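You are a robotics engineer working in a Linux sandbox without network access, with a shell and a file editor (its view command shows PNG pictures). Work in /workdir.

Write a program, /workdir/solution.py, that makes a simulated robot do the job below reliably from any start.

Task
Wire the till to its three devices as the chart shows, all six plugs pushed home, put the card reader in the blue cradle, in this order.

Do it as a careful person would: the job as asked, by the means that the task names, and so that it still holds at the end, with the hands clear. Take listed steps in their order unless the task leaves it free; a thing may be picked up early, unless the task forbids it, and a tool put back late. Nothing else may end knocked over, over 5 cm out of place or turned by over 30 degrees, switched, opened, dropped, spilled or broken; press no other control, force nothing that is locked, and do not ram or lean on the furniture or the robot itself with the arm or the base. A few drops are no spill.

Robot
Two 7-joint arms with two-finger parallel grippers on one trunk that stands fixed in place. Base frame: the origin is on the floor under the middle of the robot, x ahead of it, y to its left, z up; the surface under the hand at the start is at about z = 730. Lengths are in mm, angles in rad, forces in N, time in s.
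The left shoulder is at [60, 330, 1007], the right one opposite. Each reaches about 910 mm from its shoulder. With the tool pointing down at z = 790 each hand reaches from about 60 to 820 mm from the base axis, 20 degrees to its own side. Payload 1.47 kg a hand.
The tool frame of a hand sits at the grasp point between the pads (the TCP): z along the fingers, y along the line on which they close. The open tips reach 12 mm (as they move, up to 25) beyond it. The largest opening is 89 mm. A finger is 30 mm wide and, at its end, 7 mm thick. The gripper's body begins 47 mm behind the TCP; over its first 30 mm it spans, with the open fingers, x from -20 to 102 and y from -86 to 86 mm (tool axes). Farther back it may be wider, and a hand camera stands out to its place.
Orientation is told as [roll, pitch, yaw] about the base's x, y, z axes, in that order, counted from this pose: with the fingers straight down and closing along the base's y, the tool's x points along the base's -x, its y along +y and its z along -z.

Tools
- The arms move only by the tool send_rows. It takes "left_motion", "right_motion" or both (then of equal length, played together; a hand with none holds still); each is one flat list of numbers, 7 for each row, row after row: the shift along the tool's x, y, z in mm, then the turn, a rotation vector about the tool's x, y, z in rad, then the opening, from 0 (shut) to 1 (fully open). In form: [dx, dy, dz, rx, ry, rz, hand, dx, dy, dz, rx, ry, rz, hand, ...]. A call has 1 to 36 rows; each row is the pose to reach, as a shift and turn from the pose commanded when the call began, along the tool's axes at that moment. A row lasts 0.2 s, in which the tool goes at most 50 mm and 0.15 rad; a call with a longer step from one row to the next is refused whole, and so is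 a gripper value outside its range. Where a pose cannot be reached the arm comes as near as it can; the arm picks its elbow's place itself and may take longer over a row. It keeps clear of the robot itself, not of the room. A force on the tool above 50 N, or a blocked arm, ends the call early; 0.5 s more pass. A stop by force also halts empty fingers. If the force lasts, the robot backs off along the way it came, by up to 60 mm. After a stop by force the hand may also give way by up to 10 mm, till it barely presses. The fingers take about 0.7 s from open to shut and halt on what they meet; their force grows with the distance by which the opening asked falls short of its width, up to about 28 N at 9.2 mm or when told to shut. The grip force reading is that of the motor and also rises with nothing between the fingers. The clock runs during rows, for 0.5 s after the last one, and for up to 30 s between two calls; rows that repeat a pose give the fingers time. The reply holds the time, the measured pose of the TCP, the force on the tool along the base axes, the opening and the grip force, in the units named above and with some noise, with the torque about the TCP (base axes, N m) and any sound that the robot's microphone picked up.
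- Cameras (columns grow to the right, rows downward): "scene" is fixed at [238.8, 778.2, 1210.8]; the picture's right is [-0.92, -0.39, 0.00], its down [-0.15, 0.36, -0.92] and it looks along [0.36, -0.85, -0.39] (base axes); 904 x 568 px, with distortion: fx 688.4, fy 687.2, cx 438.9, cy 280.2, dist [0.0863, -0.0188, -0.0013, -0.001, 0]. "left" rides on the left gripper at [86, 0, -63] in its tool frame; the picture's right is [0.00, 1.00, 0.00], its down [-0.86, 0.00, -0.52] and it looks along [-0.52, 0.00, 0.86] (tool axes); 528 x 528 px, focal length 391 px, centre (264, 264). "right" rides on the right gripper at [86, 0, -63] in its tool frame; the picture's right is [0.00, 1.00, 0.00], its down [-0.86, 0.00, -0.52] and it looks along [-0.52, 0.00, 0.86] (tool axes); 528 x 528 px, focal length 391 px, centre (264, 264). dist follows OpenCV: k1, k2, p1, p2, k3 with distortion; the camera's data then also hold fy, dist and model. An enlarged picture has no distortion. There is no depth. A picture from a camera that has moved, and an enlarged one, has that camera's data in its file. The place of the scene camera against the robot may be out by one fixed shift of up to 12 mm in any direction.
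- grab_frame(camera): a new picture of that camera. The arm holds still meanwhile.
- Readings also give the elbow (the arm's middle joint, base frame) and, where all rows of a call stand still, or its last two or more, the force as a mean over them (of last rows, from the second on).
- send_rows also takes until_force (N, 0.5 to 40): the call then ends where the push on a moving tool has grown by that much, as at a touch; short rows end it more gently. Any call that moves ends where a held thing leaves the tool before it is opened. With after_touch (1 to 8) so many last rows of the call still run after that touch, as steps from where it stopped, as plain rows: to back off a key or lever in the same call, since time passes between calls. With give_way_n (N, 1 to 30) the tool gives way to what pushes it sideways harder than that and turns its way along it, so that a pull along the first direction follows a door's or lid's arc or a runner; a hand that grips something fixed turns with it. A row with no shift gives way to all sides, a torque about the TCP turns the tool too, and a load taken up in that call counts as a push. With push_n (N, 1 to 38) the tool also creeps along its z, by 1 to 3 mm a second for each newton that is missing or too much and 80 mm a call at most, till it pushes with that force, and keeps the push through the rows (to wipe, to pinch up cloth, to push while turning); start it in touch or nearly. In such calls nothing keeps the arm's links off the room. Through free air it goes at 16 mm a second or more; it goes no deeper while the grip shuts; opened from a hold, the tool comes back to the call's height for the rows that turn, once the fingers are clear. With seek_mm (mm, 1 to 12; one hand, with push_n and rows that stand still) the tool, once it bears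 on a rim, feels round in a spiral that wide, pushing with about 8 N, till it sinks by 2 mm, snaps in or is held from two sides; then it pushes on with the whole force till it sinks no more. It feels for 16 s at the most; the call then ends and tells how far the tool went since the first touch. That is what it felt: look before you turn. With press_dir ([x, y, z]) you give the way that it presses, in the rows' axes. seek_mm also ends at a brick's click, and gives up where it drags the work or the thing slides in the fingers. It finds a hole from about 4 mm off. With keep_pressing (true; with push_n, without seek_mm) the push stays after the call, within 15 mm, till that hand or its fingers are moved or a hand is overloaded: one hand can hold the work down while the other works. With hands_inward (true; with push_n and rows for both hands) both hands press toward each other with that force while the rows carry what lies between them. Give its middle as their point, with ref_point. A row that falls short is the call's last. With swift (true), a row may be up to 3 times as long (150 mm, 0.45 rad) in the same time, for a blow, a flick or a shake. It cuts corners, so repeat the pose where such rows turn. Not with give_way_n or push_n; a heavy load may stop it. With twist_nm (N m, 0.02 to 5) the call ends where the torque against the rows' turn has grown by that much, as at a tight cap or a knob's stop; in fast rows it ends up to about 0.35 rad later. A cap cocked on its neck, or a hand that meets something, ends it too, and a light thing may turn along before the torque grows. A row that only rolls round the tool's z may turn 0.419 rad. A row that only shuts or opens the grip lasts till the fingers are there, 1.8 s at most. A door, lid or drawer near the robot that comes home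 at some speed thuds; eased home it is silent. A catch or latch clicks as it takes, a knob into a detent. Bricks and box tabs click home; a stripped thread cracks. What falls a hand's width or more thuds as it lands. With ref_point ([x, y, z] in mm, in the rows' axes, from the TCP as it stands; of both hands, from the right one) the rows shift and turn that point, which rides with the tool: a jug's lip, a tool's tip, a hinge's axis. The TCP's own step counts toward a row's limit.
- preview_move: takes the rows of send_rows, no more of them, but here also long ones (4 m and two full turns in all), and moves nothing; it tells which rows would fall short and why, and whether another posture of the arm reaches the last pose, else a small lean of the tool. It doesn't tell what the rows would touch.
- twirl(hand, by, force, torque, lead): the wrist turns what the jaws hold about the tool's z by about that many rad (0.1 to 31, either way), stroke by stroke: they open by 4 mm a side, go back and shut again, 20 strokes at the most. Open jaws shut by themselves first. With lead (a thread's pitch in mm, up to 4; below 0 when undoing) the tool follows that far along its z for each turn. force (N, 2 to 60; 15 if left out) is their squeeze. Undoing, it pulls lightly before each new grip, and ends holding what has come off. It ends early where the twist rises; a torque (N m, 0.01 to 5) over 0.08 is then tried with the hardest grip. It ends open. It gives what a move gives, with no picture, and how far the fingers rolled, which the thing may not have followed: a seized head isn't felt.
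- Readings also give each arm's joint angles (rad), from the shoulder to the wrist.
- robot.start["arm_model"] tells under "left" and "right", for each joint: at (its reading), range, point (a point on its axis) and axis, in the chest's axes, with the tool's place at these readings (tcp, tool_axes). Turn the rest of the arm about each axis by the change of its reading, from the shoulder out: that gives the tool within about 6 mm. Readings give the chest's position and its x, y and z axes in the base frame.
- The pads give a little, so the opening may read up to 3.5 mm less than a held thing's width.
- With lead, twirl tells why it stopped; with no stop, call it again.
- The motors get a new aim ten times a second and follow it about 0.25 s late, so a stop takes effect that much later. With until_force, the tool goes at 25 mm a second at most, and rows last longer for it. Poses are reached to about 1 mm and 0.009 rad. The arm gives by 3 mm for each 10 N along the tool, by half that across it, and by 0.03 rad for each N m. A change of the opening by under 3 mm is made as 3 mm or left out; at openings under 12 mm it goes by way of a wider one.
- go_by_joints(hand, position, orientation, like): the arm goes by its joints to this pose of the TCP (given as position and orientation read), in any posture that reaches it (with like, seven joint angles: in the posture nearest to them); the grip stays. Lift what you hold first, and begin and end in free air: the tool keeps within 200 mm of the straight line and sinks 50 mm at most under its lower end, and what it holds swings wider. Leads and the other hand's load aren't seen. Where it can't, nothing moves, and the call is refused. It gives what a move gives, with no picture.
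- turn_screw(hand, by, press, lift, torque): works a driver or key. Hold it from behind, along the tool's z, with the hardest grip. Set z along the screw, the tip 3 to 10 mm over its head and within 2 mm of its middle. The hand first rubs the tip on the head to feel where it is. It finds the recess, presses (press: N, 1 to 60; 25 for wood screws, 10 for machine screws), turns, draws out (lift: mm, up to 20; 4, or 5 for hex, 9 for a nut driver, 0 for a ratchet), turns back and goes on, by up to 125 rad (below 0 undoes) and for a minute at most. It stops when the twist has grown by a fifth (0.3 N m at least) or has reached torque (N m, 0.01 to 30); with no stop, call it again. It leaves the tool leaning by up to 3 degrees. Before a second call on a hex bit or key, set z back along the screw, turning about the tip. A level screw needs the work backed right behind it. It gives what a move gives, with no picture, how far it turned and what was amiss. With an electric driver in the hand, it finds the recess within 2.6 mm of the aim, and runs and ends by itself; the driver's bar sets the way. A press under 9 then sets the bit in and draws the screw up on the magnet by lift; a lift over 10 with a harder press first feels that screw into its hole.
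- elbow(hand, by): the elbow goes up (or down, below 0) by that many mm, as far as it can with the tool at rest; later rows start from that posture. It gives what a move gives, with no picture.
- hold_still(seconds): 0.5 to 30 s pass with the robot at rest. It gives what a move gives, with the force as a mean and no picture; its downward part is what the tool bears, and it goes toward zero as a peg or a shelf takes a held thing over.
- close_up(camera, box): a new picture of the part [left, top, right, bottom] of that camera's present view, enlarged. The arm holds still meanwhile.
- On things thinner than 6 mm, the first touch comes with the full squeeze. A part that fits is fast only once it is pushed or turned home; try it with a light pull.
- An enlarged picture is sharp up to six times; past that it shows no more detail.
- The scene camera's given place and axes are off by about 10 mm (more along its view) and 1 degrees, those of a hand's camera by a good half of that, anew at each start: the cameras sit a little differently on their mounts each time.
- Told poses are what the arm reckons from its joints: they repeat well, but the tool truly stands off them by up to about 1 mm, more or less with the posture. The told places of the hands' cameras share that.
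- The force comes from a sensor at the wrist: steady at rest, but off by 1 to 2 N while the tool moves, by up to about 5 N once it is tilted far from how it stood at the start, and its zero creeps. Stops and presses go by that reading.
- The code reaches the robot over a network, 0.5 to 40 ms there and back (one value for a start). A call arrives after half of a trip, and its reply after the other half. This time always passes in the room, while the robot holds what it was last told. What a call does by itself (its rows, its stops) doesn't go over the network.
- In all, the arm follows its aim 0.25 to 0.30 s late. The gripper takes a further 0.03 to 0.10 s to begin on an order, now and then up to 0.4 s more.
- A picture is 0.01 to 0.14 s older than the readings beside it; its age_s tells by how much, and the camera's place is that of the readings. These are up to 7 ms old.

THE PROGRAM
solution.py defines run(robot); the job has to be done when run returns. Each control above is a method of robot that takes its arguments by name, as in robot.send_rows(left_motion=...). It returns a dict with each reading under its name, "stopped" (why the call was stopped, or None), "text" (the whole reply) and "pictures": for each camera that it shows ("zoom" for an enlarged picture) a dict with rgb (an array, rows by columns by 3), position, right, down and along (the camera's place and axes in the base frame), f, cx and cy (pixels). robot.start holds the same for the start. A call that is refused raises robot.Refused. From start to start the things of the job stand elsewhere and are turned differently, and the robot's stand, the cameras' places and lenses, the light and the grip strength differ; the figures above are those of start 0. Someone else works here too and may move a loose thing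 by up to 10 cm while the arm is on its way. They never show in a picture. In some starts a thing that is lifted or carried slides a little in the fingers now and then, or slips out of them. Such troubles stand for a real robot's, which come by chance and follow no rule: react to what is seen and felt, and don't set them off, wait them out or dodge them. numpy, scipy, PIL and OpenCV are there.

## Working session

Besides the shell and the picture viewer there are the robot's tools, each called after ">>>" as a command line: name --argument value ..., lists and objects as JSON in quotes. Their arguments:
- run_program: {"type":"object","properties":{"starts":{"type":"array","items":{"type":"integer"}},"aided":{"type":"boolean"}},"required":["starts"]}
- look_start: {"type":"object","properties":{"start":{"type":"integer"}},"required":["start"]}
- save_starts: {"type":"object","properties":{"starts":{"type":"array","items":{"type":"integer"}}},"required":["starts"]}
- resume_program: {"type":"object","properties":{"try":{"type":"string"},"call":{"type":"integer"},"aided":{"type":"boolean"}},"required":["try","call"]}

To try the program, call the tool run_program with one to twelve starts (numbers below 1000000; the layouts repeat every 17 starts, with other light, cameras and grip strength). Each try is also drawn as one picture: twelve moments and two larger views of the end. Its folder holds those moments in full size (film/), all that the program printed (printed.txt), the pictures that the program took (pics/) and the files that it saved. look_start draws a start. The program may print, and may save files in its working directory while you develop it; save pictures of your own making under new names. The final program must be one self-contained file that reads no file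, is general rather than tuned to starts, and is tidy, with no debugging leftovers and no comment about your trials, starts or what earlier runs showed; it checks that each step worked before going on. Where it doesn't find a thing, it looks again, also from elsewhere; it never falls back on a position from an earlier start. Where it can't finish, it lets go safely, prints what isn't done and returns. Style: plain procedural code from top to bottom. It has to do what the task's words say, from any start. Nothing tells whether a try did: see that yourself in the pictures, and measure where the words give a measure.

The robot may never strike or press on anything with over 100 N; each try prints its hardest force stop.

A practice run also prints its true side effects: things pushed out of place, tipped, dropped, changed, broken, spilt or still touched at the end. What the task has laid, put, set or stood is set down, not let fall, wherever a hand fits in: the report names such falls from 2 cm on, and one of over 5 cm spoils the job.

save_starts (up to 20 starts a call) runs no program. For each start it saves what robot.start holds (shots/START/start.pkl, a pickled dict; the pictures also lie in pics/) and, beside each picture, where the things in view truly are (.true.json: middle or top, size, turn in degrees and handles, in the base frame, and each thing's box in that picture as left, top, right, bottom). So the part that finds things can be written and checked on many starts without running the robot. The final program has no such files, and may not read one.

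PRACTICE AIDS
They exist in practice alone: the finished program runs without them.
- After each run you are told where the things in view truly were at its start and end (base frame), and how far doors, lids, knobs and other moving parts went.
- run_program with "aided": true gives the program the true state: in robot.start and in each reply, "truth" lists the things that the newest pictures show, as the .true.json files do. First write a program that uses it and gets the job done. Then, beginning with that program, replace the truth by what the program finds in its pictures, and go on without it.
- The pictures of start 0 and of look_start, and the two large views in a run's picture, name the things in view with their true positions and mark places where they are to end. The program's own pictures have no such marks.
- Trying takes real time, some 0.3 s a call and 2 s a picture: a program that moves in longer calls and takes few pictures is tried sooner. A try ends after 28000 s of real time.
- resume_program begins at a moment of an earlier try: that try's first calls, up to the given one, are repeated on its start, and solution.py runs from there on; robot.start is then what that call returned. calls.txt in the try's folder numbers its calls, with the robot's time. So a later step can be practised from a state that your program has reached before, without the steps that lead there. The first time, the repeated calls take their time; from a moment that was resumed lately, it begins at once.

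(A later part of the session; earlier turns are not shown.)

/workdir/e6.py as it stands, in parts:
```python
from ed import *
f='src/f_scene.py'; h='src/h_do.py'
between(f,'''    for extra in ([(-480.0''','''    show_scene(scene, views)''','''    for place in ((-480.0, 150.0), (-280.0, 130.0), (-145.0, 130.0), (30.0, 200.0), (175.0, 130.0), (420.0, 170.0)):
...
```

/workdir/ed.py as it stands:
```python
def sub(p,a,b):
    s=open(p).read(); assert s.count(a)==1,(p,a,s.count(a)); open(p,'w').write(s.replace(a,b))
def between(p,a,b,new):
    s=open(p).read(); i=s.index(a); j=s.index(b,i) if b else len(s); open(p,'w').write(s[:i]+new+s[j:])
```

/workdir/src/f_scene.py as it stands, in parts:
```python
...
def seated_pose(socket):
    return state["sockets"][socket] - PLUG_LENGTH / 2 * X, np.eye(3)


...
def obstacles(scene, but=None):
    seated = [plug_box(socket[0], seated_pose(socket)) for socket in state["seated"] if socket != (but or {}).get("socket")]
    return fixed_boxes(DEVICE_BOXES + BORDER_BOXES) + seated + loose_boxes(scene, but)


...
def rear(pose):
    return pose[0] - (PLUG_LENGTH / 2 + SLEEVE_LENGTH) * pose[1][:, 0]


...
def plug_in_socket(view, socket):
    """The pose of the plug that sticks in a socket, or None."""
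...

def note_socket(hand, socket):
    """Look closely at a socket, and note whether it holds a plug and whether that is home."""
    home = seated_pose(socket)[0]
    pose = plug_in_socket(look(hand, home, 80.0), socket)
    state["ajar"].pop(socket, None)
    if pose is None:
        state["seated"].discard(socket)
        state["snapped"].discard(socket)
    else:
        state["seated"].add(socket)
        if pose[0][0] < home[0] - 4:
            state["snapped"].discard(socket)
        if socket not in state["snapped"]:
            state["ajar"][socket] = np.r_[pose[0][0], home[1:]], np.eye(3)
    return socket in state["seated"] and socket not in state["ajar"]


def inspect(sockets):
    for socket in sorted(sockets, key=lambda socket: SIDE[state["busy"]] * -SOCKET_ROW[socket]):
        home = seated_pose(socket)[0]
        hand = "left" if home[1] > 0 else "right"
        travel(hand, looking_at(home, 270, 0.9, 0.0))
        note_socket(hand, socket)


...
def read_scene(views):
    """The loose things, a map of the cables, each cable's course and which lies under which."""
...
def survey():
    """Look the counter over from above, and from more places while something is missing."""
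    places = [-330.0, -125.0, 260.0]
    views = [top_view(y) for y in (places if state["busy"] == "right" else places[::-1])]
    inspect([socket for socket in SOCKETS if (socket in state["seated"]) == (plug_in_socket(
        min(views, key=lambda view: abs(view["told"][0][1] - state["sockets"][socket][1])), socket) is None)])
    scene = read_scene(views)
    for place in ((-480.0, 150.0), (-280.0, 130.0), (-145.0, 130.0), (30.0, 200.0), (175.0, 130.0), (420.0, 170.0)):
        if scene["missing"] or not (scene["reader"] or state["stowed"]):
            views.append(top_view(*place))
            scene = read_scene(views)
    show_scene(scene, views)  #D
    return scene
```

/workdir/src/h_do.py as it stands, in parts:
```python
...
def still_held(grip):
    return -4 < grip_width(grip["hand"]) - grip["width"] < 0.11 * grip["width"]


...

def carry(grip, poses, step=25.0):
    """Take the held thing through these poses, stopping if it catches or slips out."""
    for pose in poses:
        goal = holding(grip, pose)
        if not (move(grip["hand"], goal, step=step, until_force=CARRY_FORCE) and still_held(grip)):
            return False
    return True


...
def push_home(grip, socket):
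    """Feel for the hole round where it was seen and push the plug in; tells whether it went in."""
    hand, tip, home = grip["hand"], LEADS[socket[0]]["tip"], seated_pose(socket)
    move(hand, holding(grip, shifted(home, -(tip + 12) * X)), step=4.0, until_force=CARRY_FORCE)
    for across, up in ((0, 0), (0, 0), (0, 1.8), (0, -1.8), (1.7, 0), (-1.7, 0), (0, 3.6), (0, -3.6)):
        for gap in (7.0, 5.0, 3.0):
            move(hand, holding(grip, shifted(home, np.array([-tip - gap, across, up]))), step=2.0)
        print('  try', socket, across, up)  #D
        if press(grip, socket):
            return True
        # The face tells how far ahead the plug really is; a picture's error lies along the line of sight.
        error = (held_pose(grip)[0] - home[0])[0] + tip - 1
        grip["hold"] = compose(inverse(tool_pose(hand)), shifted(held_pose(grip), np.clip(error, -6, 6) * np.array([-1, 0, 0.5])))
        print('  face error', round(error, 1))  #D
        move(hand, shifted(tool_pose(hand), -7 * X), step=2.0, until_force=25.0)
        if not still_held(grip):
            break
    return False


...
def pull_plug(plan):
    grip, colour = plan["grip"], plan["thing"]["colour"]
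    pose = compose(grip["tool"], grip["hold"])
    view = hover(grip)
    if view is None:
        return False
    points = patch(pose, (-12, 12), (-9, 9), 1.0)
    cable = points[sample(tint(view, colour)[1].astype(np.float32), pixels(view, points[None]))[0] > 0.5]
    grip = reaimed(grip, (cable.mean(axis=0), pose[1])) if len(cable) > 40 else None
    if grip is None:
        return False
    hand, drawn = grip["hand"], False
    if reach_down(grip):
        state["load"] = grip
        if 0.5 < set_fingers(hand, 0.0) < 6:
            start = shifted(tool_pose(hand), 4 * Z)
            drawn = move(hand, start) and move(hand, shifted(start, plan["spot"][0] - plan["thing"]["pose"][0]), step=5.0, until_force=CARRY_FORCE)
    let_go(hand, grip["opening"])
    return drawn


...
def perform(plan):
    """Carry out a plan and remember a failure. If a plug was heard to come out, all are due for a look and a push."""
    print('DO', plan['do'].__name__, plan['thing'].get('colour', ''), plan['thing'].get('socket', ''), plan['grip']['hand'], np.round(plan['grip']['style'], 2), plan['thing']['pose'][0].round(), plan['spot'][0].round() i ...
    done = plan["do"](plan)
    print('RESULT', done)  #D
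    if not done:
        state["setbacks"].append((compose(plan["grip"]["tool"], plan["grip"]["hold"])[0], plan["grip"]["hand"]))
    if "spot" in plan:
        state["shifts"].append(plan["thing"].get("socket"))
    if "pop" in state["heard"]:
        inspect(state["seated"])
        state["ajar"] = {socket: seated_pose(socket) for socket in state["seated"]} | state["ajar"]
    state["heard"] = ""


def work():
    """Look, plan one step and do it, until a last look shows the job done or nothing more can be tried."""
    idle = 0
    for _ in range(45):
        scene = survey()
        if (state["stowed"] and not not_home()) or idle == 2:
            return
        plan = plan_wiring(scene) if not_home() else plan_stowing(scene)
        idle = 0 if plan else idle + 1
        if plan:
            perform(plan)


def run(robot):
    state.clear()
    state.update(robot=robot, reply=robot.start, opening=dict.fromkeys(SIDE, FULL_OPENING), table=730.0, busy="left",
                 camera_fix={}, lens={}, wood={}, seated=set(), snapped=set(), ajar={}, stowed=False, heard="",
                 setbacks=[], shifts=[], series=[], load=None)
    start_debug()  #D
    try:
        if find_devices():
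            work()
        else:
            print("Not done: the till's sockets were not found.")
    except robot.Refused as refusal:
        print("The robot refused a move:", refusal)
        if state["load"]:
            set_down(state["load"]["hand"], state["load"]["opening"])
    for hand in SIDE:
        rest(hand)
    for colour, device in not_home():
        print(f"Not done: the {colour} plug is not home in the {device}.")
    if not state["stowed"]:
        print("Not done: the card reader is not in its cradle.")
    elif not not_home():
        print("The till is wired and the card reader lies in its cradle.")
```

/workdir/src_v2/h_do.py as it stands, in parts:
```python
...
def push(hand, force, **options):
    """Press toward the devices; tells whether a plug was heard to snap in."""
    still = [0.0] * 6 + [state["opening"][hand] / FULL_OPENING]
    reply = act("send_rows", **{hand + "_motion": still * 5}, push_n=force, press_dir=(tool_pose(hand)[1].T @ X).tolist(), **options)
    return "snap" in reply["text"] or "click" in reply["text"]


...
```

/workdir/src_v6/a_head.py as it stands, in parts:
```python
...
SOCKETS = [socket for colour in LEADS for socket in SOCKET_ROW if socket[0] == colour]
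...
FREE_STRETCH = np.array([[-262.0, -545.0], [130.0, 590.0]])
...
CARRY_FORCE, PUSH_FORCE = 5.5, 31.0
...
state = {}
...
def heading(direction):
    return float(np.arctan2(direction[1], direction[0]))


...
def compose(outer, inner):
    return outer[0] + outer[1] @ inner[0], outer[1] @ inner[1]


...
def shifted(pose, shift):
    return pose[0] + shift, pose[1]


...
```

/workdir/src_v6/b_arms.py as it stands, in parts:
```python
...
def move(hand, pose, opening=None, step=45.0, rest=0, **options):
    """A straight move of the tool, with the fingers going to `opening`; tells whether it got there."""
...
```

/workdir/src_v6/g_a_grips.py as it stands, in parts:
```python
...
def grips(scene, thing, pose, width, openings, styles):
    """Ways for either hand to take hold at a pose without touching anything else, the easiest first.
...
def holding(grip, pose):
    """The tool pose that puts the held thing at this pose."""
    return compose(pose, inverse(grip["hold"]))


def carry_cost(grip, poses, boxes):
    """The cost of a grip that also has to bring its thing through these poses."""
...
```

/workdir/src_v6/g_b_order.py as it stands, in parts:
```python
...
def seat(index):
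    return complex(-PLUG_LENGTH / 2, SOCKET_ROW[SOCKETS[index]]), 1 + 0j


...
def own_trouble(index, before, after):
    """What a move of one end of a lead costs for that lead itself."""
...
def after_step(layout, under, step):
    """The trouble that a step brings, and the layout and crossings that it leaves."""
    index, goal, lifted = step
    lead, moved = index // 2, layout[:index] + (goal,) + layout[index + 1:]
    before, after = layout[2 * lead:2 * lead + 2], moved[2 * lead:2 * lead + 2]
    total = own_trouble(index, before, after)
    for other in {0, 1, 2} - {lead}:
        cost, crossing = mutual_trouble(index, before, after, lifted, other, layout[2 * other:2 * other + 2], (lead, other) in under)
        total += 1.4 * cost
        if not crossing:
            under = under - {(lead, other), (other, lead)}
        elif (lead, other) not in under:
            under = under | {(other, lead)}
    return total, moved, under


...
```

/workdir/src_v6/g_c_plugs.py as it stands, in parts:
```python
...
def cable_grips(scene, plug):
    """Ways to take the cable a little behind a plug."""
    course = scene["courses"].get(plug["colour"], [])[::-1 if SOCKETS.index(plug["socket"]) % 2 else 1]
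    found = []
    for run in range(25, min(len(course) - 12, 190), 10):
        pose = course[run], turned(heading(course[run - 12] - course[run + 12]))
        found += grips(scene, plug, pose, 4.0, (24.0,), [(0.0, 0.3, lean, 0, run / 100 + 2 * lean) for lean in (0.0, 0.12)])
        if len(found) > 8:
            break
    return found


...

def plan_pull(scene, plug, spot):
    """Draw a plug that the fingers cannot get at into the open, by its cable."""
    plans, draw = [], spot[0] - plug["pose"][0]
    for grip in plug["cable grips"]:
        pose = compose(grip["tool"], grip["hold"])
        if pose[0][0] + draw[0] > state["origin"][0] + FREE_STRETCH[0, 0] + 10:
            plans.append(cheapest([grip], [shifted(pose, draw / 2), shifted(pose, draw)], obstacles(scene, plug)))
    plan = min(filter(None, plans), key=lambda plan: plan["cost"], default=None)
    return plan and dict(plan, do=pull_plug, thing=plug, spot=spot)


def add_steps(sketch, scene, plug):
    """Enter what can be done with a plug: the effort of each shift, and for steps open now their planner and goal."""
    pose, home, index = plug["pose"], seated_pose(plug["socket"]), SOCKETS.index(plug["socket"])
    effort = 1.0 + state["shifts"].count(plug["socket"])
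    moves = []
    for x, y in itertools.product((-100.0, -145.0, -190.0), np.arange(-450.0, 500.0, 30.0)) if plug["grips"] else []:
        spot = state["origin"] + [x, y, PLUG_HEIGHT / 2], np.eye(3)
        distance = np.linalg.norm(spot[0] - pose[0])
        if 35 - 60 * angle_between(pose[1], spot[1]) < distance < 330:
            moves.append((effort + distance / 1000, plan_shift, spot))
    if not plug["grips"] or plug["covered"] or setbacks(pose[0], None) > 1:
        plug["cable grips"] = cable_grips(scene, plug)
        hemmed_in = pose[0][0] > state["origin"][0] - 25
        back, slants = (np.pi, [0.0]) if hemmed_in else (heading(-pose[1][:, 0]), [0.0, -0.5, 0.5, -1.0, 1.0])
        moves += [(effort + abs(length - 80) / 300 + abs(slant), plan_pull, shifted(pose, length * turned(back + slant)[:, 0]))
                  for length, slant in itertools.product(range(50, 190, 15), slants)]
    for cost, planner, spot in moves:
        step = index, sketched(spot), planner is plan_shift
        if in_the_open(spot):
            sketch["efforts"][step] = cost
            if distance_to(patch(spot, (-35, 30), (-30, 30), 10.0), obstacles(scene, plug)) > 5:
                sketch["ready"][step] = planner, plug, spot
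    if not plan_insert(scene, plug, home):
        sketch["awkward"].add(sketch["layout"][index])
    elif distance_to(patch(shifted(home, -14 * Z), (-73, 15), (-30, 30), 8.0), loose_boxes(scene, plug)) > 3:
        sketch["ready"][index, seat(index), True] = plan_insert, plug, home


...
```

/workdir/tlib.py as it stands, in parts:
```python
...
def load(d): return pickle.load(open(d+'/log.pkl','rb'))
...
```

```bash
cd /workdir && cat src/g_a_grips.py src/g_d_reader.py; grep -n "until_force': 5.5} stopped" runs/01[2-6]*/log.txt | cut -c1-140
```

```text
# ---------------------------------------------------------------- grips

def finger_reach(opening):
    """How far the fingertips stand beyond the TCP."""
    return np.interp(opening, [0, 18, 31, 58, 89], [24.1, 24.9, 24.6, 21.3, 12.0])


def gripper_points(opening):
    """Points on the fingers, the gripper's body and its camera, in the tool frame."""
    tip, inner = finger_reach(opening), opening / 2
    sections = [(-15, 15, inner + 7, tip), (-15, 15, inner + 7, tip - 9), (-15, 15, inner + 14, tip - 11),
                (-15, 15, inner + 15, tip - 23), (-17, 17, inner + 20, tip - 35), (-20, 20, inner + 27, tip - 47),
                (-20, 20, 53 + 0.37 * opening, -37 - 0.29 * opening), (-28, 28, 53 + 0.37 * opening, -80), (-37, 37, 50, -137),
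                (-57, -34, 17, -73), (-57, -34, 17, -115), (40, 102, 45, -62), (40, 115, 45, -95)]
    points = [(x, y, z) for low, high, half, z in sections for x in np.linspace(low, high, 5) for y in (-half, half)]
    points += [(x, y, z) for low, high, half, z in sections[6:] for x in (low, high) for y in (-half / 2, 0, half / 2)]
    return np.array(points + [(x, y, tip) for x in (-15, 0, 15) for y in (-inner, inner)])


def clearance(poses, opening, boxes):
    points = gripper_points(opening)
    return distance_to(np.concatenate([place + points @ axes.T for place, axes in poses]), boxes)


def backed(tool, distance):
    return shifted(tool, -distance * tool[1][:, 2])


def level(pose):
    return pose[0], turned(heading(pose[1][:, 0]))


def way_in(tool):
    return [backed(tool, distance) for distance in (0, 12, 25, 45, HOVER)]


def dip(pose):
    """How far a thing lies nose down; little counts as nothing."""
    angle = -float(np.arcsin(pose[1][2, 0]))
    return angle if abs(angle) > 0.13 else 0.0


def grip_pose(pose, width, along, height, lean, flip):
    """The tool pose with the shut fingertips `height` over the table, on a thing at this pose."""
    axes = tool_axes(heading(pose[1][:, 0]) + flip * np.pi, lean)
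    tips = pose[0] + along * level(pose)[1][:, 0]
    tips[2] = state["table"] + height + 15 * abs(np.sin(lean))
    return tips - finger_reach(width) * axes[:, 2], axes


def on_cable(scene, tool, width, opening):
    """Whether a cable lies where the fingers come down and shut."""
    tips = level((tool[0] + finger_reach(opening) * tool[1][:, 2], tool[1]))
    sides = [patch(tips, (-17, 17), (side * (width / 2 + 4), side * (opening / 2 + 9))) for side in (-1, 1)]
    return on_map(scene["cables"], np.concatenate(sides)).sum() > 2


def grips(scene, thing, pose, width, openings, styles):
    """Ways for either hand to take hold at a pose without touching anything else, the easiest first.

    A style is (shift along the thing, the tips' height, lean of the tool, whether it faces backward, its cost).
    """
    found, boxes = [], obstacles(scene, thing)
    for along, height, lean, flip, cost in styles:
        tool = grip_pose(pose, width, along, height, lean, flip)
        rooms = [(clearance(way_in(tool), opening, boxes), opening) for opening in openings
                 if height > CABLE_HEIGHT or not on_cable(scene, tool, width, opening)]
        room, opening = max(rooms, key=lambda pair: min(pair[0], 4.0) + 0.01 * pair[1], default=(0.0, None))
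        if room < 1.0:
            continue
        for hand, wrist in itertools.product(SIDE, (-2.5, 2.5)):
            joints, strain = path_strain(hand, [overhead(backed(tool, HOVER)), backed(tool, HOVER), tool], wrist)
            if strain < MOST_STRAIN:
                found.append({"hand": hand, "wrist": joints[6], "tool": tool, "hold": compose(inverse(tool), level(pose)),
                              "width": width, "opening": opening, "style": (along, height, lean, flip), "strain": strain, "boxes": boxes,
                              "cost": cost + 0.3 * max(6.0 - room, 0) + setbacks(pose[0], hand) + 0.05 * (hand != state["busy"])})
    return sorted(found, key=lambda grip: grip["cost"] + grip["strain"])


def setbacks(place, hand):
    """What earlier failures near this place add to the cost of trying there again."""
    return sum(1.0 + (hand == then) for spot, then in state["setbacks"] if np.linalg.norm(spot - place) < 15)


def holding(grip, pose):
    """The tool pose that puts the held thing at this pose."""
    return compose(pose, inverse(grip["hold"]))


def carry_cost(grip, poses, boxes):
    """The cost of a grip that also has to bring its thing through these poses."""
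    tools = [holding(grip, pose) for pose in poses]
    room = clearance(tools + [backed(tools[-1], 40)], grip["width"] + 14, boxes)
    if room < 1.0:
        return np.inf
    return grip["cost"] + 0.3 * max(5.0 - room, 0) + max(grip["strain"], path_strain(grip["hand"], tools, grip["wrist"])[1])


def cheapest(grips, poses, boxes):
    """The plan with the best of these grips for bringing a thing through the poses, or None."""
    plans = [{"grip": grip, "cost": carry_cost(grip, poses, boxes)} for grip in grips]
    return min((plan for plan in plans if np.isfinite(plan["cost"])), key=lambda plan: plan["cost"], default=None)


# ---------------------------------------------------------------- plans for the reader

def reader_grips(scene, firm=False):
    """Grips round the reader's middle; unless they have to be firm, also by its ends and by its upper edges."""
    reader = scene["reader"]
    floor = max(reader["pose"][0][2] - state["table"] - READER_SIZE[2] / 2, 0.0)
    choices = itertools.product((0.0, -22.0, 22.0, -44.0, 44.0), (11.5, 17.0), (0.0, 0.17, 0.33, 0.48, 0.65), (0, 1))
    styles = [(along, floor + height, lean, flip, (along / 33) ** 2 + (height - 11.5) / 4 + lean + (lean > 0.5))
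              for along, height, lean, flip in choices if not firm or (abs(along) < 30 and height < 14 and lean < 0.5)]
    return grips(scene, reader, reader["pose"], READER_SIZE[1], (80.0, 68.0, 63.0), styles)


def in_the_way(scene, pose):
    """How much the reader at this pose lies on cables, or where the last plug and its cable have to go."""
    socket = state["sockets"][SOCKETS[-1]]
    needed = patch((socket - 14 * Z, np.eye(3)), (-150, 0), (-35, 300), 10.0)
    return (on_map(scene["cables"], patch(pose, (-66, 66), (-35, 35))).sum() / 20
            + 3 * (len(state["seated"]) < len(SOCKETS) and distance_to(needed, [(pose, READER_SIZE / 2)]) < 3))


def reader_spots(scene):
    """Free places for the reader, away from the cables and the sockets; the best first."""
    reader, spots = scene["reader"], []
    boxes = obstacles(scene, reader)
    for x, y, yaw in itertools.product(np.arange(-225.0, 0, 15.0), np.arange(-500.0, -150, 15.0), np.radians(np.arange(0, 180, 30))):
        pose = state["origin"] + [x, y, READER_SIZE[2] / 2], turned(yaw)
        outline = patch(shifted(pose, -6 * Z), (-68, 68), (-38, 38), 12.0)
        if outline[:, 0].min() > state["origin"][0] + FREE_STRETCH[0, 0] - 5 and distance_to(outline, boxes) > 3:
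            remoteness = (y + 500) / 150 + max(x + 105, 0) / 100 + np.linalg.norm(pose[0] - reader["pose"][0]) / 400
            spots.append((in_the_way(scene, pose) + remoteness, pose))
    return sorted(spots, key=lambda spot: spot[0])


def plan_reader_aside(scene, lengthwise=False):
    """Lay the reader on a free place; `lengthwise` asks for a new one in the open, in line with the cradle."""
    best = None
    reader, ways = scene["reader"], reader_grips(scene)[:6]
    spots = reader_spots(scene)
    if lengthwise:
        spots = [(cost, (place, axes)) for cost, (place, axes) in spots
                 if abs(axes[0, 0]) > 0.8 and place[0] < state["origin"][0] - 100 and np.linalg.norm(place - reader["pose"][0]) > 30]
    for cost, spot in spots[:40]:
        if best and cost > best["cost"]:
            break
        for grip, flip in itertools.product(ways, (0, 1)):
            goal = spot[0], spot[1] @ turned(flip * np.pi)
            turn = angle_between(goal[1], reader["pose"][1])
            total = cost + 0.2 * turn + carry_cost(grip, [goal], obstacles(scene, reader)) if turn < 2.2 else np.inf
            if total < (best["cost"] if best else np.inf):
                best = {"do": shift_reader, "thing": reader, "grip": grip, "spot": goal, "cost": total}
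    return best


def plan_reader_drag(scene):
    """Slide a reader that the fingers cannot get round toward the open, with the shut fingertips on its screen."""
    reader = scene["reader"]
    pose, boxes = reader["pose"], obstacles(scene, reader)

    def room(shift):
        outline = patch(shifted(pose, shift), (-59, 59), (-28, 28), 8.0)
        return min(distance_to(outline, boxes), outline[:, 0].min() - state["origin"][0] - FREE_STRETCH[0, 0])

    draws = [50 * turned(yaw)[:, 0] for yaw in np.arange(0, 2 * np.pi, np.pi / 12)]
    draw = max(draws, key=lambda draw: room(draw) - 0.3 * draw[0] - 100 * (room(draw / 3) < min(room(0 * draw), 2)))
    screen = pose[0] + pose[1] @ [25.0, 0.0, READER_SIZE[2] / 2]
    styles = [(0.0, screen[2] - state["table"], lean, 0, lean) for lean in (0.0, 0.3)]
    plans = [cheapest(grips(scene, reader, (screen, axes), 0.0, (0.0,), styles), [(screen + draw, axes)], boxes)
             for axes in map(turned, np.arange(0, 2 * np.pi, np.pi / 4))]
    plan = min(filter(None, plans), key=lambda plan: plan["cost"], default=None)
    return plan and dict(plan, do=drag_reader, thing=reader, spot=shifted(pose, draw))


def pocket_pose(grip):
    """Where the reader lies in the cradle, the way round that this grip brings it."""
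    return pocket_middle(), turned(grip["style"][3] * np.pi)


def plan_cradle(scene):
    boxes = fixed_boxes(DEVICE_BOXES + BORDER_BOXES)
    options = [(carry_cost(grip, [shifted(pocket_pose(grip), np.array(shift)) for shift in ([-165, 0, 26], [0, 0, 26], [0, 0, 0])], boxes), grip)
               for grip in reader_grips(scene, firm=True)]
    cost, grip = min(options + [(np.inf, None)], key=lambda option: option[0])
    return {"do": cradle_reader, "thing": scene["reader"], "grip": grip, "cost": cost} if np.isfinite(cost) else None


def plan_stowing(scene):
    """The next step toward having the reader in its cradle."""
    return scene["reader"] and (plan_cradle(scene) or plan_reader_aside(scene, lengthwise=True) or plan_reader_drag(scene))


def plan_wiring(scene):
    """The next step toward having every plug in its socket."""
    for socket, pose in state["ajar"].items():
        plug = {"colour": socket[0], "socket": socket, "pose": pose}
        plan = plan_insert(scene, dict(plug, grips=plug_grips(scene, plug)), seated_pose(socket))
        if plan:
            return plan
    for plug in scene["plugs"]:
        plug["grips"] = plug_grips(scene, plug) if plug["view"] else []
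    reader = scene["reader"]
    if reader and state["shifts"].count(None) < 3:
        hampered = any(not plug["grips"] and distance_to(plug["pose"][0], [reader["box"]]) < 45 for plug in scene["plugs"])
        plan = plan_reader_aside(scene) if hampered or scene["missing"] or in_the_way(scene, reader["pose"]) > 0.3 else None
        if plan:
            return plan
    return plan_plugs(scene)


runs/012_start59/log.txt:831:   823 r send [548.7, -419.3, 766.6] [0.0, -0.168, -0.52] F[-0.2, 0.6, -0.1] w56.0 j3,7 -0.192,-2.784 {'until_f
runs/012_start63/log.txt:751:   690 r send [530.9, -244.7, 804.2] [0.003, -0.173, -0.279] F[-0.6, -0.6, 0.0] w0.0 j3,7 0.084,-2.482 {'until_
runs/012_start66/log.txt:852:   818 r send [668.3, -114.0, 829.2] [-0.003, -0.349, 0.0] F[-0.4, 0.0, 0.0] w55.9 j3,7 0.01,-2.546 {'until_for
runs/014_start54/log.txt:100:   1061 r send [613.3, -381.5, 807.8] [-0.007, -0.653, 0.011] F[-0.7, 0.9, 0.4] w0.0 j3,7 -0.005,0.925 {'until_
runs/015_start70/log.txt:799:   756 r send [552.2, -415.4, 804.5] [-0.003, -0.171, -1.572] F[0.2, -0.2, -0.5] w0.0 j3,7 -0.047,-1.494 {'unti
runs/015_start74/log.txt:679:   648 l send [568.2, -209.5, 803.3] [0.0, -0.33, -0.246] F[0.2, -0.4, 0.5] w0.0 j3,7 0.038,-2.337 {'until_forc
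runs/016_start100/log.txt:781:   753 r send [535.7, -351.6, 807.2] [0.002, -0.333, -0.007] F[-0.4, -0.6, 0.5] w0.0 j3,7 -1.93,-2.318 {'until
runs/016_start99/log.txt:515:   502 r send [498.1, -91.5, 761.9] [0.0, -0.007, -0.454] F[2.1, 0.5, 0.4] w2.4 j3,7 0.023,-2.168 {'until_force
```

```bash
cd /workdir && cp -r src src_v7 && cat ed.py inject.py && python - <<'EOF'
from ed import *
p='src/f_scene.py'
sub(p,'''def note_socket(hand, socket):''','''def askew(pose):
    return abs(heading(pose[1][:, 0])) > 0.06


def note_socket(hand, socket):''')
sub(p,'''        if pose[0][0] < home[0] - 4:''','''        if pose[0][0] < home[0] - 4 or askew(pose):''')
sub(p,'''def inspect(sockets):''','''def looks_changed(views, socket):
    """Whether the pictures from above cast doubt on what has been noted of a socket."""
    pose = plug_in_socket(min(views, key=lambda view: abs(view["told"][0][1] - state["sockets"][socket][1])), socket)
    return socket in state["seated"] if pose is None else socket not in state["seated"] or askew(pose)


def inspect(sockets):''')
between(p,'''    inspect([socket for socket in SOCKETS if (socket in state["seated"])''','''    scene = read_scene(views)
    for place in''','''    inspect([socket for socket in SOCKETS if looks_changed(views, socket)])
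''')
EOF
sed -n '/^def survey/,/return scene/p' src/f_scene.py; grep -n "seated?\|^DO\|refused\|SNAP\|RESULT" runs/016_start108/log.txt | sed -n '/BpL\|printer/,$p' | cut -c1-150 | head -30
```

```text
def sub(p,a,b):
    s=open(p).read(); assert s.count(a)==1,(p,a,s.count(a)); open(p,'w').write(s.replace(a,b))
def between(p,a,b,new):
    s=open(p).read(); i=s.index(a); j=s.index(b,i) if b else len(s); open(p,'w').write(s[:i]+new+s[j:])
"""inject.py RUN N [code]: debug build that starts from the state saved with scene picture N of RUN"""
import sys,pickle,glob,base64,os
from ed import *
os.system('./build.sh')
D=pickle.load(open(glob.glob(f'runs/{sys.argv[1]}/d{int(sys.argv[2]):02d}_scene.pkl')[0],'rb'))['state']
D={k:D[k] for k in ('camera_fix','wood','origin','table','sockets','seated','snapped','shifts','busy')}
code=sys.argv[3] if len(sys.argv)>3 else 'pass'
sub('solution.py','''        if find_devices():
''',f'''        import base64; state.update(pickle.loads(base64.b64decode({base64.b64encode(pickle.dumps(D))})))
        for hand in SIDE: state["lens"][hand] = look(hand)
        {code}
        if True:
''')
def survey():
    """Look the counter over from above, and from more places while something is missing."""
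    places = [-330.0, -125.0, 260.0]
    views = [top_view(y) for y in (places if state["busy"] == "right" else places[::-1])]
    inspect([socket for socket in SOCKETS if looks_changed(views, socket)])
    scene = read_scene(views)
    for place in ((-480.0, 150.0), (-280.0, 130.0), (-145.0, 130.0), (30.0, 200.0), (175.0, 130.0), (420.0, 170.0)):
        if scene["missing"] or not (scene["reader"] or state["stowed"]):
            views.append(top_view(*place))
            scene = read_scene(views)
    show_scene(scene, views)  #D
    return scene
580:DO insert_plug blue ('blue', 'printer') left [-7.    1.2   0.17  0.  ] [579. 581. 737.]  call 415
583:refused left [503. 566. 955.] it found no way there; nothing moved
644:  press [ 0.5 -0.1 -0.1] [-8.7  0.3  0. ] SNAP [-0.     0.01   0.008]
646:  press [ 0.6 -0.1 -0.1] [-10.5   0.1   0.6] SNAP [-0.     0.012  0.008]
648:  press [ 0.5 -0.  -0. ] [-11.7   0.   -0.2] SNAP [0.001 0.014 0.008]
650:  press [ 0.6 -0.  -0. ] [-14.7  -1.4   2.4] SNAP [-0.001  0.014  0.005]
655:  seated? ('blue', 'printer') [ 0.45 -0.04  0.02] [ 0.004 -0.009  0.008] 1.0
656:RESULT True
666:  seated? ('blue', 'printer') [-2.48  1.14 -0.29] [0.023 0.013 0.015] 1.0
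667:  seated? ('blue', 'till') [ 1.38  0.79 -0.32] [-0.001  0.02  -0.009] 0.95
668:  seated? ('red', 'till') [ 1.9  -0.36 -0.15] [0.023 0.014 0.019] 0.75
669:  seated? ('red', 'cradle') [ 0.24  1.19 -0.33] [-0.026  0.023 -0.002] 0.95
670:  seated? ('yellow', 'till') [ 3.2   0.34 -0.12] [0.042 0.008 0.016] 0.95
671:  seated? ('yellow', 'scanner') [ 0.56  0.45 -0.22] [-0.002  0.004 -0.005] 0.95
676:DO cradle_reader   left [ 0.   11.5   0.33  1.  ] [ 595. -213.  743.]  call 480
711:RESULT True
721:  seated? ('blue', 'printer') [-1.9   1.07 -0.29] [0.032 0.012 0.02 ] 0.95
722:  seated? ('blue', 'till') [ 1.94  0.62 -0.25] [-0.001  0.018 -0.007] 0.95
723:  seated? ('red', 'till') [ 2.09 -0.19 -0.12] [0.023 0.01  0.018] 0.7
724:  seated? ('red', 'cradle') [ 0.49  1.2  -0.34] [-0.033  0.018 -0.007] 0.95
725:  seated? ('yellow', 'till') [ 3.28  0.53 -0.13] [0.04  0.018 0.011] 0.95
726:  seated? ('yellow', 'scanner') [ 0.86  0.42 -0.2 ] [-0.002  0.005 -0.007] 0.95
```

```bash
cd /workdir && python - <<'EOF'
from ed import *
p='src/h_do.py'
sub(p,'''def carry(grip, poses, step=25.0):
    """Take the held thing through these poses, stopping if it catches or slips out."""
    for pose in poses:
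        goal = holding(grip, pose)
        if not (move(grip["hand"], goal, step=step, until_force=CARRY_FORCE) and still_held(grip)):
            return False
    return True
''','''def haul(hand, pose, step):
    """A move with a load. If the load catches, the move ends and that is noted."""
    arrived = move(hand, pose, step=step, until_force=CARRY_FORCE)
    state["caught"] |= bool(state["reply"]["stopped"])
    return arrived


def carry(grip, poses, step=25.0):
    """Take the held thing through these poses, stopping if it catches or slips out."""
    return all(haul(grip["hand"], holding(grip, pose), step) and still_held(grip) for pose in poses)
''')
sub(p,'''    move(hand, holding(grip, shifted(home, -(tip + 12) * X)), step=4.0, until_force=CARRY_FORCE)''','''    haul(hand, holding(grip, shifted(home, -(tip + 12) * X)), 4.0)''')
sub(p,'''move(hand, shifted(start, plan["spot"][0] - plan["thing"]["pose"][0]), step=5.0, until_force=CARRY_FORCE)''','''haul(hand, shifted(start, plan["spot"][0] - plan["thing"]["pose"][0]), 5.0)''')
sub(p,'''    """Carry out a plan and remember a failure. If a plug was heard to come out, all are due for a look and a push."""''','''    """Carry out a plan and remember a failure. Plugs that may have been tugged loose are due for a look and a push."""''')
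between(p,'''    if "pop" in state["heard"]:''','''

def work():''','''    tugged = {socket for socket in state["seated"] if "pop" in state["heard"] or (state["caught"] and socket[0] == plan["thing"].get("colour"))}
    inspect(tugged)
    state["ajar"] = {socket: seated_pose(socket) for socket in tugged & state["seated"]} | state["ajar"]
    state.update(heard="", caught=False)
''')
sub(p,'''stowed=False, heard="",
                 setbacks''','''stowed=False, heard="",
                 caught=False, setbacks''')
p='src/g_c_plugs.py'
sub(p,'''        found += grips(scene, plug, pose, 4.0, (24.0,), [(0.0, 0.3, lean, 0, run / 100 + 2 * lean) for lean in (0.0, 0.12)])
''','''        styles = [(0.0, 0.3, lean, 0, run / 100 + 2 * lean) for lean in (0.0, 0.12)]
        found += [dict(grip, beyond=len(course) - run) for grip in grips(scene, plug, pose, 4.0, (24.0,), styles)]
''')
between(p,'''def plan_pull(''','''def add_steps(''','''def plan_pull(scene, plug, spot):
    """Draw a plug that the fingers cannot get at into the open by its cable, as far as that stays slack."""
    mates = [rear(seated_pose(socket)) for socket in state["seated"] if socket[0] == plug["colour"]]
    plans, whole = [], spot[0] - plug["pose"][0]
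    for grip in plug["cable grips"]:
        pose = compose(grip["tool"], grip["hold"])
        for share in (1.0, 0.75, 0.5):
            draw = share * whole
            if (all(np.linalg.norm(pose[0] + draw - mate) < 0.88 * grip["beyond"] for mate in mates)
                    and pose[0][0] + draw[0] > state["origin"][0] + FREE_STRETCH[0, 0] + 10):
                cost = carry_cost(grip, [shifted(pose, draw / 2), shifted(pose, draw)], obstacles(scene, plug)) + 8 * (1 - share)
                plans.append({"do": pull_plug, "thing": plug, "grip": grip, "spot": shifted(plug["pose"], draw), "cost": cost})
                break
    return min((plan for plan in plans if np.isfinite(plan["cost"])), key=lambda plan: plan["cost"], default=None)


''')
p='src/g_b_order.py'
sub(p,'''    total = own_trouble(index, before, after)
    for other''','''    total = own_trouble(index, before, after)
    if not lifted:
        total += sum(0.6 for number, end in enumerate(layout) if end == seat(number) and abs(end[0] - layout[index][0]) < 150)
    for other''')
EOF
python inject.py 016_start99 12; cat runs/016_start99/calls.txt | sed -n 400,410p | cut -c1-150
```

```text
1922 solution.py
400 515.7 s send_rows
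401 516.7 s hold_still
402 516.8 s grab_frame
403 519.4 s go_by_joints
404 521.0 s send_rows
405 523.9 s go_by_joints
406 524.9 s send_rows
407 525.9 s hold_still
408 525.9 s grab_frame
409 530.7 s go_by_joints
410 531.5 s send_rows
```

>>> resume_program --try "016_start99" --call 408

```text
start 99: the program ran to its end; ended at 1287 s after 612 calls; force stops 0; side effects: none; picture: runs/017_start99/film.png
truly, at the start (base frame, mm): blue lead middle [556.0, 421.0, 733.0]; blue plug middle [660.0, 504.0, 737.0], turned -94.0 degrees; blue plug middle [646.0, 324.0, 737.0], turned -94.0 degrees; yellow lead middle [614.0, 12.0, 733.0]; yellow plug middle [665.0, 153.0, 737.0], turned -67.0 degrees; yellow plug middle [751.0, -50.0, 737.0], turned -67.0 degrees; red lead middle [509.0, -44.0, 733.0]; red plug middle [582.0, 67.0, 738.0], turned -76.0 degrees; red plug middle [624.0, -108.0, 737.0], turned -76.0 degrees; card reader middle [510.0, -302.0, 744.0], turned -12.0 degrees; blue cradle top [793.0, -115.0, 760.0], turned -90.0 degrees
truly, at the end (base frame, mm): blue lead middle [599.0, 283.0, 740.0]; blue plug middle [689.0, 390.0, 754.0], turned -90.0 degrees; blue plug middle [689.0, 175.0, 754.0], turned -90.0 degrees; yellow lead middle [601.0, -112.0, 742.0]; yellow plug middle [691.0, 25.0, 754.0], turned -90.0 degrees; yellow plug middle [691.0, -245.0, 754.0], turned -91.0 degrees; red lead middle [599.0, -9.0, 740.0]; red plug middle [690.0, 100.0, 754.0], turned -90.0 degrees; red plug middle [690.0, -115.0, 754.0], turned -90.0 degrees; card reader middle [787.0, -114.0, 774.0], turned 90.0 degrees; blue cradle top [793.0, -115.0, 760.0], turned -90.0 degrees; party balloon pack middle [597.0, -490.0, 787.0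], turned -88.0 degrees; party whistle pack middle [597.0, -570.0, 787.0], turned -87.0 degrees; birthday candle pack middle [597.0, -650.0, 787.0], turned -94.0 degrees; birthday candle pack middle [663.0, -570.0, 787.0], turned -87.0 degrees
The till is wired and the card reader lies in its cradle.
```

```bash
cd /workdir && grep -nE "^DO|seated\? \('yellow', 'till|RESULT|heard" runs/017_start99/log.txt | cut -c1-170; awk '/^DO insert_plug yellow \(.yellow., .till/,/^RESULT/' runs/017_start99/log.txt | grep -E "press|width|reaim|touch" | head -40
```

```text
12:  seated? ('yellow', 'till') [-1.04 -2.31 -0.41] [0.027 0.002 0.106] 0.95
17:  seated? ('yellow', 'till') [-0.81 -2.39 -0.34] [-0.014 -0.008  0.125] 0.95
22:DO insert_plug yellow ('yellow', 'till') left [-7.   17.7   0.17  0.  ] [687.  25. 755.]  call 24
95:   594 l send [650.7, 30.7, 782.9] [0.002, -0.206, 0.013] F[0.1, -0.4, -0.4] w19.2 j3,7 -0.023,-2.529 {'until_force': 25.0}  ['heard: pop']
99:  seated? ('yellow', 'till') [-4.64  2.9   0.57] [0.088 0.092 0.103] 0.1
100:RESULT False
131:DO insert_plug red ('red', 'cradle') right [-7.   17.7   0.17  0.  ] [ 689. -115.  754.]  call 104
201:RESULT True
218:DO insert_plug blue ('blue', 'printer') left [-7.   17.7   0.17  0.  ] [688. 390. 755.]  call 163
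278:RESULT True
291:  seated? ('yellow', 'till') [-2.92 -0.88 -0.05] [ 0.016 -0.009  0.066] 0.1
296:DO insert_plug blue ('blue', 'till') left [-7.   17.7   0.17  0.  ] [688. 175. 755.]  call 216
362:RESULT True
381:DO insert_plug yellow ('yellow', 'scanner') right [-7.    1.2   0.17  0.  ] [637. -74. 738.]  call 273
449:   868 r send [678.5, -245.3, 775.7] [0.005, -0.159, 0.007] F[-7.7, -0.1, -1.8] w18.8 j3,7 0.609,-2.594   ['heard: snap']
464:RESULT True
482:DO shift_reader   right [ 0.  11.5  0.   0. ] [ 510. -303.  742.] [ 508. -401.  743.] call 341
504:RESULT True
525:DO insert_plug yellow ('yellow', 'till') left [-7.    1.2   0.17  0.  ] [657.  16. 738.]  call 376
593:   1004 l send [679.0, 25.0, 775.4] [0.003, -0.164, -0.005] F[-6.1, -1.9, -1.7] w18.8 j3,7 0.185,-2.494   ['heard: snap']
605:  seated? ('yellow', 'till') [ 2.12 -0.12 -1.06] [-0.001 -0.016  0.003] 1.0
606:RESULT True
619:  seated? ('yellow', 'till') [ 1.49  1.06 -0.12] [0.032 0.014 0.021] 0.95
627:DO insert_plug red ('red', 'till') left [-7.    1.2   0.17  0.  ] [516.  66. 738.]  call 443
690:   1083 l send [677.6, 100.0, 776.0] [0.001, -0.164, -0.003] F[-7.7, -1.0, -1.4] w14.8 j3,7 0.154,-2.608   ['heard: snap']
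703:RESULT True
717:  seated? ('yellow', 'till') [ 1.55  0.86 -0.17] [0.037 0.011 0.026] 0.95
723:DO cradle_reader   right [ 0.   11.5   0.33  1.  ] [ 508. -401.  742.]  call 508
767:RESULT False
781:  seated? ('yellow', 'till') [ 0.93 -0.54 -0.29] [0.045 0.013 0.021] 0.95
787:DO cradle_reader   right [ 0.   11.5   0.33  1.  ] [ 510. -394.  742.]  call 563
821:RESULT True
835:  seated? ('yellow', 'till') [ 0.84 -0.63 -0.31] [0.046 0.019 0.018] 0.95
  reaim [-0.3 -2.9  0. ] 0.0 0.0
  width 18.8
  press [-1.1 -2.9 -0.1] [-2.2  0.4  1. ]  [0. 0. 0.]
  press [-1.2 -2.9 -0.1] [-5.6  1.3  2.8]  [0.002 0.003 0.   ]
  press [-1.1 -2.9 -0.1] [-5.4  1.5  2.5]  [0.002 0.003 0.   ]
  press [-0.7 -3.1 -0. ] [-7.   1.6  2.5]  [0.002 0.006 0.   ]
  press [-0.4 -3.3 -0. ] [-8.4  1.5  2.6]  [0.002 0.006 0.   ]
  press [ 0.  -3.3 -0.1] [-9.5  1.6  3.1]  [ 0.002  0.008 -0.002]
  press [ 0.7 -3.1  0.1] [-9.7  1.6  2.9]  [ 0.002  0.008 -0.002]
  press [ 1.  -3.1  0.1] [-9.2  1.3  1.8]  [ 0.002  0.009 -0.002]
  press [ 1.6 -3.   0.2] [-9.4  0.7  1.6]  [ 0.002  0.011 -0.003]
  press [ 1.9 -3.1  0.2] [-12.2   2.2   3. ]  [ 0.004  0.015 -0.002]
  press [ 1.9 -3.   0.3] [-13.9   2.1   3.8]  [ 0.004  0.015 -0.004]
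  press [ 1.9 -3.1  0.3] [-14.3   2.1   2.6]  [ 0.002  0.018 -0.007]
  press [ 1.9 -3.   0.3] [-18.4   3.1   4. ]  [ 0.004  0.02  -0.006]
  press [ 2.2 -3.   0.2] [-19.7   2.9   4.1]  [ 0.004  0.02  -0.006]
  press [ 2.1 -3.   0.3] [-20.3   2.5   3.3]  [ 0.004  0.022 -0.008]
  press [ 2.2 -3.   0.3] [-23.3   3.4   5. ]  [ 0.006  0.025 -0.006]
  press [ 2.2 -3.   0.2] [-23.8   2.7   3.6]  [ 0.006  0.027 -0.008]
  press [ 2.3 -2.9  0.2] [-24.4   2.1   4.2]  [ 0.006  0.029 -0.008]
  press [ 2.3 -2.8  0.4] [-26.6   2.5   3.9]  [ 0.006  0.034 -0.009]
  press [ 2.3 -2.8  0.4] [-26.6   2.6   4. ]  [ 0.006  0.034 -0.009]
  press [ 2.7 -3.1  0.2] [-28.5   3.1   3.7]  [ 0.007  0.039 -0.009]
  press [ 3.8 -2.9 -0.2] [-28.5   2.4   3.7]  [ 0.005  0.041 -0.009]
  press [ 3.8 -2.9 -0.2] [-28.2   1.2   2.4]  [ 0.005  0.041 -0.011]
  press [ 4.5 -3.  -0.2] [-28.7   1.3   2.5]  [ 0.006  0.043 -0.009]
  press [ 5.3 -3.1 -0.2] [-29.    1.2   1.3]  [ 0.006  0.045 -0.011]
  press [ 6.4 -3.  -0. ] [-28.8   0.8   1.2]  [ 0.004  0.045 -0.011]
  press [ 6.5 -3.  -0. ] [-28.8   0.6   1.3]  [ 0.004  0.045 -0.011]
  press [ 7.8 -3.1 -0.3] [-28.8   0.7   1.3]  [ 0.004  0.045 -0.011]
  press [ 8.2 -3.1 -0.3] [-30.3   0.8   1.4]  [ 0.004  0.046 -0.009]
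  press [ 8.2 -3.1 -0.4] [-31.4   1.    1.6]  [ 0.004  0.048 -0.009]
  reaim [0.8 1.3 0. ] 0.021 0.0
  touch True 730.8
  width 19.2
  press [-14.7  -0.1   0.4] [0.  0.1 0. ]  [-0.    -0.004  0.001]
  press [-13.1  -0.3   0.6] [ 0.1 -0.2  0. ]  [-0.    -0.004  0.001]
  press [-13.3  -0.3   0.4] [0.2 0.  0.1]  [ 0.002 -0.004  0.001]
  press [-12.1  -0.2   0. ] [ 0.2  0.  -0.2]  [-0.    -0.004  0.001]
  press [-10.6  -0.2  -0.2] [0.2 0.1 0. ]  [ 0.002 -0.004  0.001]
```

```bash
cd /workdir && sed -n 22,34p runs/017_start99/log.txt | cut -c1-250; sed -n 90,131p runs/017_start99/log.txt | cut -c1-250
```

```text
DO insert_plug yellow ('yellow', 'till') left [-7.   17.7   0.17  0.  ] [687.  25. 755.]  call 24
   552 l send [594.7, 25.9, 954.3] [-0.002, -0.136, -0.006] F[0.2, -0.4, -0.1] w88.8 j3,7 0.016,-2.569   
   554 l go_b [615.1, 25.1, 955.6] [0.002, -0.166, 0.001] F[-0.4, -0.3, -0.4] w88.8 j3,7 0.009,-2.562   
   555 l send [660.6, 24.7, 863.5] [0.0, -0.169, 0.002] F[-0.1, -0.3, -0.5] w88.3 j3,7 0.016,-2.583   
  reaim [-0.3 -2.9  0. ] 0.0 0.0
   558 l send [665.1, 22.1, 839.6] [-0.002, -0.171, -0.007] F[-0.1, -0.5, -0.4] w37.2 j3,7 0.019,-2.585   
   559 l send [669.4, 22.3, 809.2] [-0.002, -0.171, 0.002] F[0.1, -0.3, -0.3] w37.2 j3,7 0.019,-2.571   
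   560 l send [675.0, 22.3, 782.4] [0.0, -0.171, 0.002] F[0.0, -0.5, -0.1] w37.2 j3,7 0.021,-2.569 {'until_force': 4.0}  
   562 l send [675.8, 21.5, 775.6] [-0.002, -0.173, 0.002] F[0.1, -0.7, 0.1] w37.2 j3,7 0.021,-2.567 {'until_force': 4.0}  
   563 l send [676.6, 24.7, 775.1] [0.003, -0.172, 0.007] F[0.1, 2.9, -0.3] w18.8 j3,7 0.017,-2.564   
  width 18.8
   564 l send [676.6, 24.7, 775.1] [0.003, -0.172, 0.007] F[0.3, 2.5, -0.1] w18.8 j3,7 0.017,-2.564   
   565 l send [676.6, 24.7, 775.1] [0.003, -0.172, 0.007] F[-1.9, 2.9, 0.9] w18.8 j3,7 0.017,-2.564   
   587 l send [686.9, 24.5, 775.3] [0.007, -0.126, -0.003] F[-30.0, 3.3, 1.3] w18.8 j3,7 0.007,-2.623   
  press [ 8.2 -3.1 -0.3] [-30.3   0.8   1.4]  [ 0.004  0.046 -0.009]
   588 l send [686.9, 24.5, 775.3] [0.007, -0.124, -0.003] F[-31.1, 3.5, 1.5] w18.8 j3,7 0.009,-2.623   
  press [ 8.2 -3.1 -0.4] [-31.4   1.    1.6]  [ 0.004  0.048 -0.009]
   588 l send [686.8, 24.6, 775.2] [0.005, -0.131, -0.005] F[-19.6, -0.4, -3.2] w18.8 j3,7 0.009,-2.621   
   594 l send [650.7, 30.7, 782.9] [0.002, -0.206, 0.013] F[0.1, -0.4, -0.4] w19.2 j3,7 -0.023,-2.529 {'until_force': 25.0}  ['heard: pop']
   595 l send [650.8, 30.4, 782.8] [0.0, -0.21, 0.014] F[-0.1, -0.3, -0.1] w34.9 j3,7 -0.023,-2.529   
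   596 l send [646.1, 30.6, 802.9] [0.0, -0.209, 0.012] F[0.0, -0.5, -0.4] w34.9 j3,7 -0.016,-2.527 {'until_force': 8.0}  
   598 l send [636.0, 30.5, 851.4] [-0.002, -0.209, 0.014] F[0.0, -0.6, 0.2] w34.9 j3,7 -0.002,-2.525   
  seated? ('yellow', 'till') [-4.64  2.9   0.57] [0.088 0.092 0.103] 0.1
RESULT False
   600 l send [583.6, 31.3, 954.9] [0.002, -0.208, 0.014] F[-0.2, -0.6, -0.5] w88.8 j3,7 0.031,-2.492   
   603 l go_b [592.7, 389.8, 956.2] [0.0, -0.124, -0.002] F[0.1, -0.2, -0.2] w88.8 j3,7 1.538,-2.712   
   604 l send [614.2, 390.7, 913.1] [-0.002, -0.129, 0.002] F[0.1, -0.6, -0.4] w88.8 j3,7 1.403,-2.688   
  seated? ('blue', 'printer') [ 1.53 -0.3  -0.21] [ 0.009 -0.014  0.001] 1.0
   606 l send [592.4, 390.3, 956.4] [-0.002, -0.133, 0.002] F[-0.2, -0.3, -0.1] w88.8 j3,7 1.538,-2.714   
   608 l go_b [592.6, 175.1, 956.1] [0.0, -0.127, 0.0] F[0.0, -0.3, -0.2] w88.8 j3,7 0.531,-2.723   
   609 l send [613.6, 174.6, 913.6] [0.0, -0.126, 0.0] F[0.2, -0.3, 0.0] w88.8 j3,7 0.504,-2.686   
  seated? ('blue', 'till') [ 1.84  0.11 -0.27] [0.004 0.003 0.003] 1.0
   612 l send [592.7, 174.8, 956.1] [0.002, -0.127, 0.0] F[0.3, -0.8, 0.0] w88.8 j3,7 0.534,-2.721   
   613 l go_b [318.9, 520.5, 1060.8] [-0.005, -0.002, 1.029] F[0.0, -0.5, -0.4] w88.8 j3,7 -0.182,-2.648   
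   614 l send [321.4, 519.5, 1060.0] [0.005, -0.003, 1.028] F[0.3, -0.5, -0.5] w88.8 j3,7 -0.175,-2.641   
   616 r go_b [593.5, -113.9, 954.8] [-0.002, -0.122, 0.005] F[0.6, -0.2, -0.2] w88.8 j3,7 0.195,-2.672   
   617 r send [615.1, -117.0, 914.1] [0.002, -0.129, -0.005] F[0.5, -0.5, 0.1] w88.8 j3,7 0.185,-2.667   
  seated? ('red', 'cradle') [ 1.09 -0.39 -0.45] [-0.005 -0.027 -0.   ] 1.0
   619 r send [593.3, -117.0, 955.0] [0.002, -0.13, -0.003] F[0.2, -0.6, -0.6] w88.8 j3,7 0.202,-2.667   
   620 r go_b [532.6, -231.1, 1049.0] [0.004, -0.007, 0.0] F[0.5, -0.2, 0.2] w88.8 j3,7 0.14,-2.936   
   621 r send [534.2, -229.4, 1049.7] [-0.007, 0.004, 0.0] F[0.3, -0.4, 0.0] w88.8 j3,7 0.143,-2.925   
   624 r go_b [533.3, -26.5, 1048.8] [0.001, 0.0, 0.0] F[0.2, 0.1, -0.2] w88.8 j3,7 0.035,-2.566   
   626 r send [533.6, -24.4, 1050.0] [0.001, 0.0, 0.0] F[0.1, -0.6, -0.2] w88.8 j3,7 0.037,-2.562   
   629 r go_b [318.6, -520.6, 1059.9] [0.003, 0.004, -1.03] F[0.5, -0.6, -0.2] w88.8 j3,7 -0.185,-2.648   
   630 r send [321.1, -519.4, 1060.5] [0.0, 0.001, -1.03] F[0.2, -0.5, 0.0] w88.8 j3,7 -0.18,-2.642   
   632 l go_b [533.5, 359.1, 1049.1] [0.005, 0.0, -0.002] F[0.1, -0.7, 0.0] w88.8 j3,7 -1.428,-3.054   
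   633 l send [533.4, 359.1, 1049.1] [-0.007, 0.002, -0.002] F[-0.1, -0.4, -0.3] w88.8 j3,7 -1.44,-3.037   
  seated? ('blue', 'printer') [ 1.49  0.38 -0.04] [0.025 0.004 0.011] 0.95
  seated? ('blue', 'till') [ 1.84  0.47 -0.24] [ 0.001  0.021 -0.002] 0.95
  seated? ('red', 'cradle') [ 0.33 -0.83  0.01] [-0.021  0.005 -0.009] 0.95
  reader [ 509.7 -303.   741.8] 1.35 [0.02 0.01] 0.78 [0.02, 0.1, 0.02]
  covering {}
SCENE 3 [('r', -188, -34, 8, 47, 1.94), ('y', -45, -69, 8, -11, 1.95), ('y', -67, -175, 8, 18, 1.9)]
  saved d02_scene real 175
DO insert_plug red ('red', 'cradle') right [-7.   17.7   0.17  0.  ] [ 689. -115.  754.]  call 104
```

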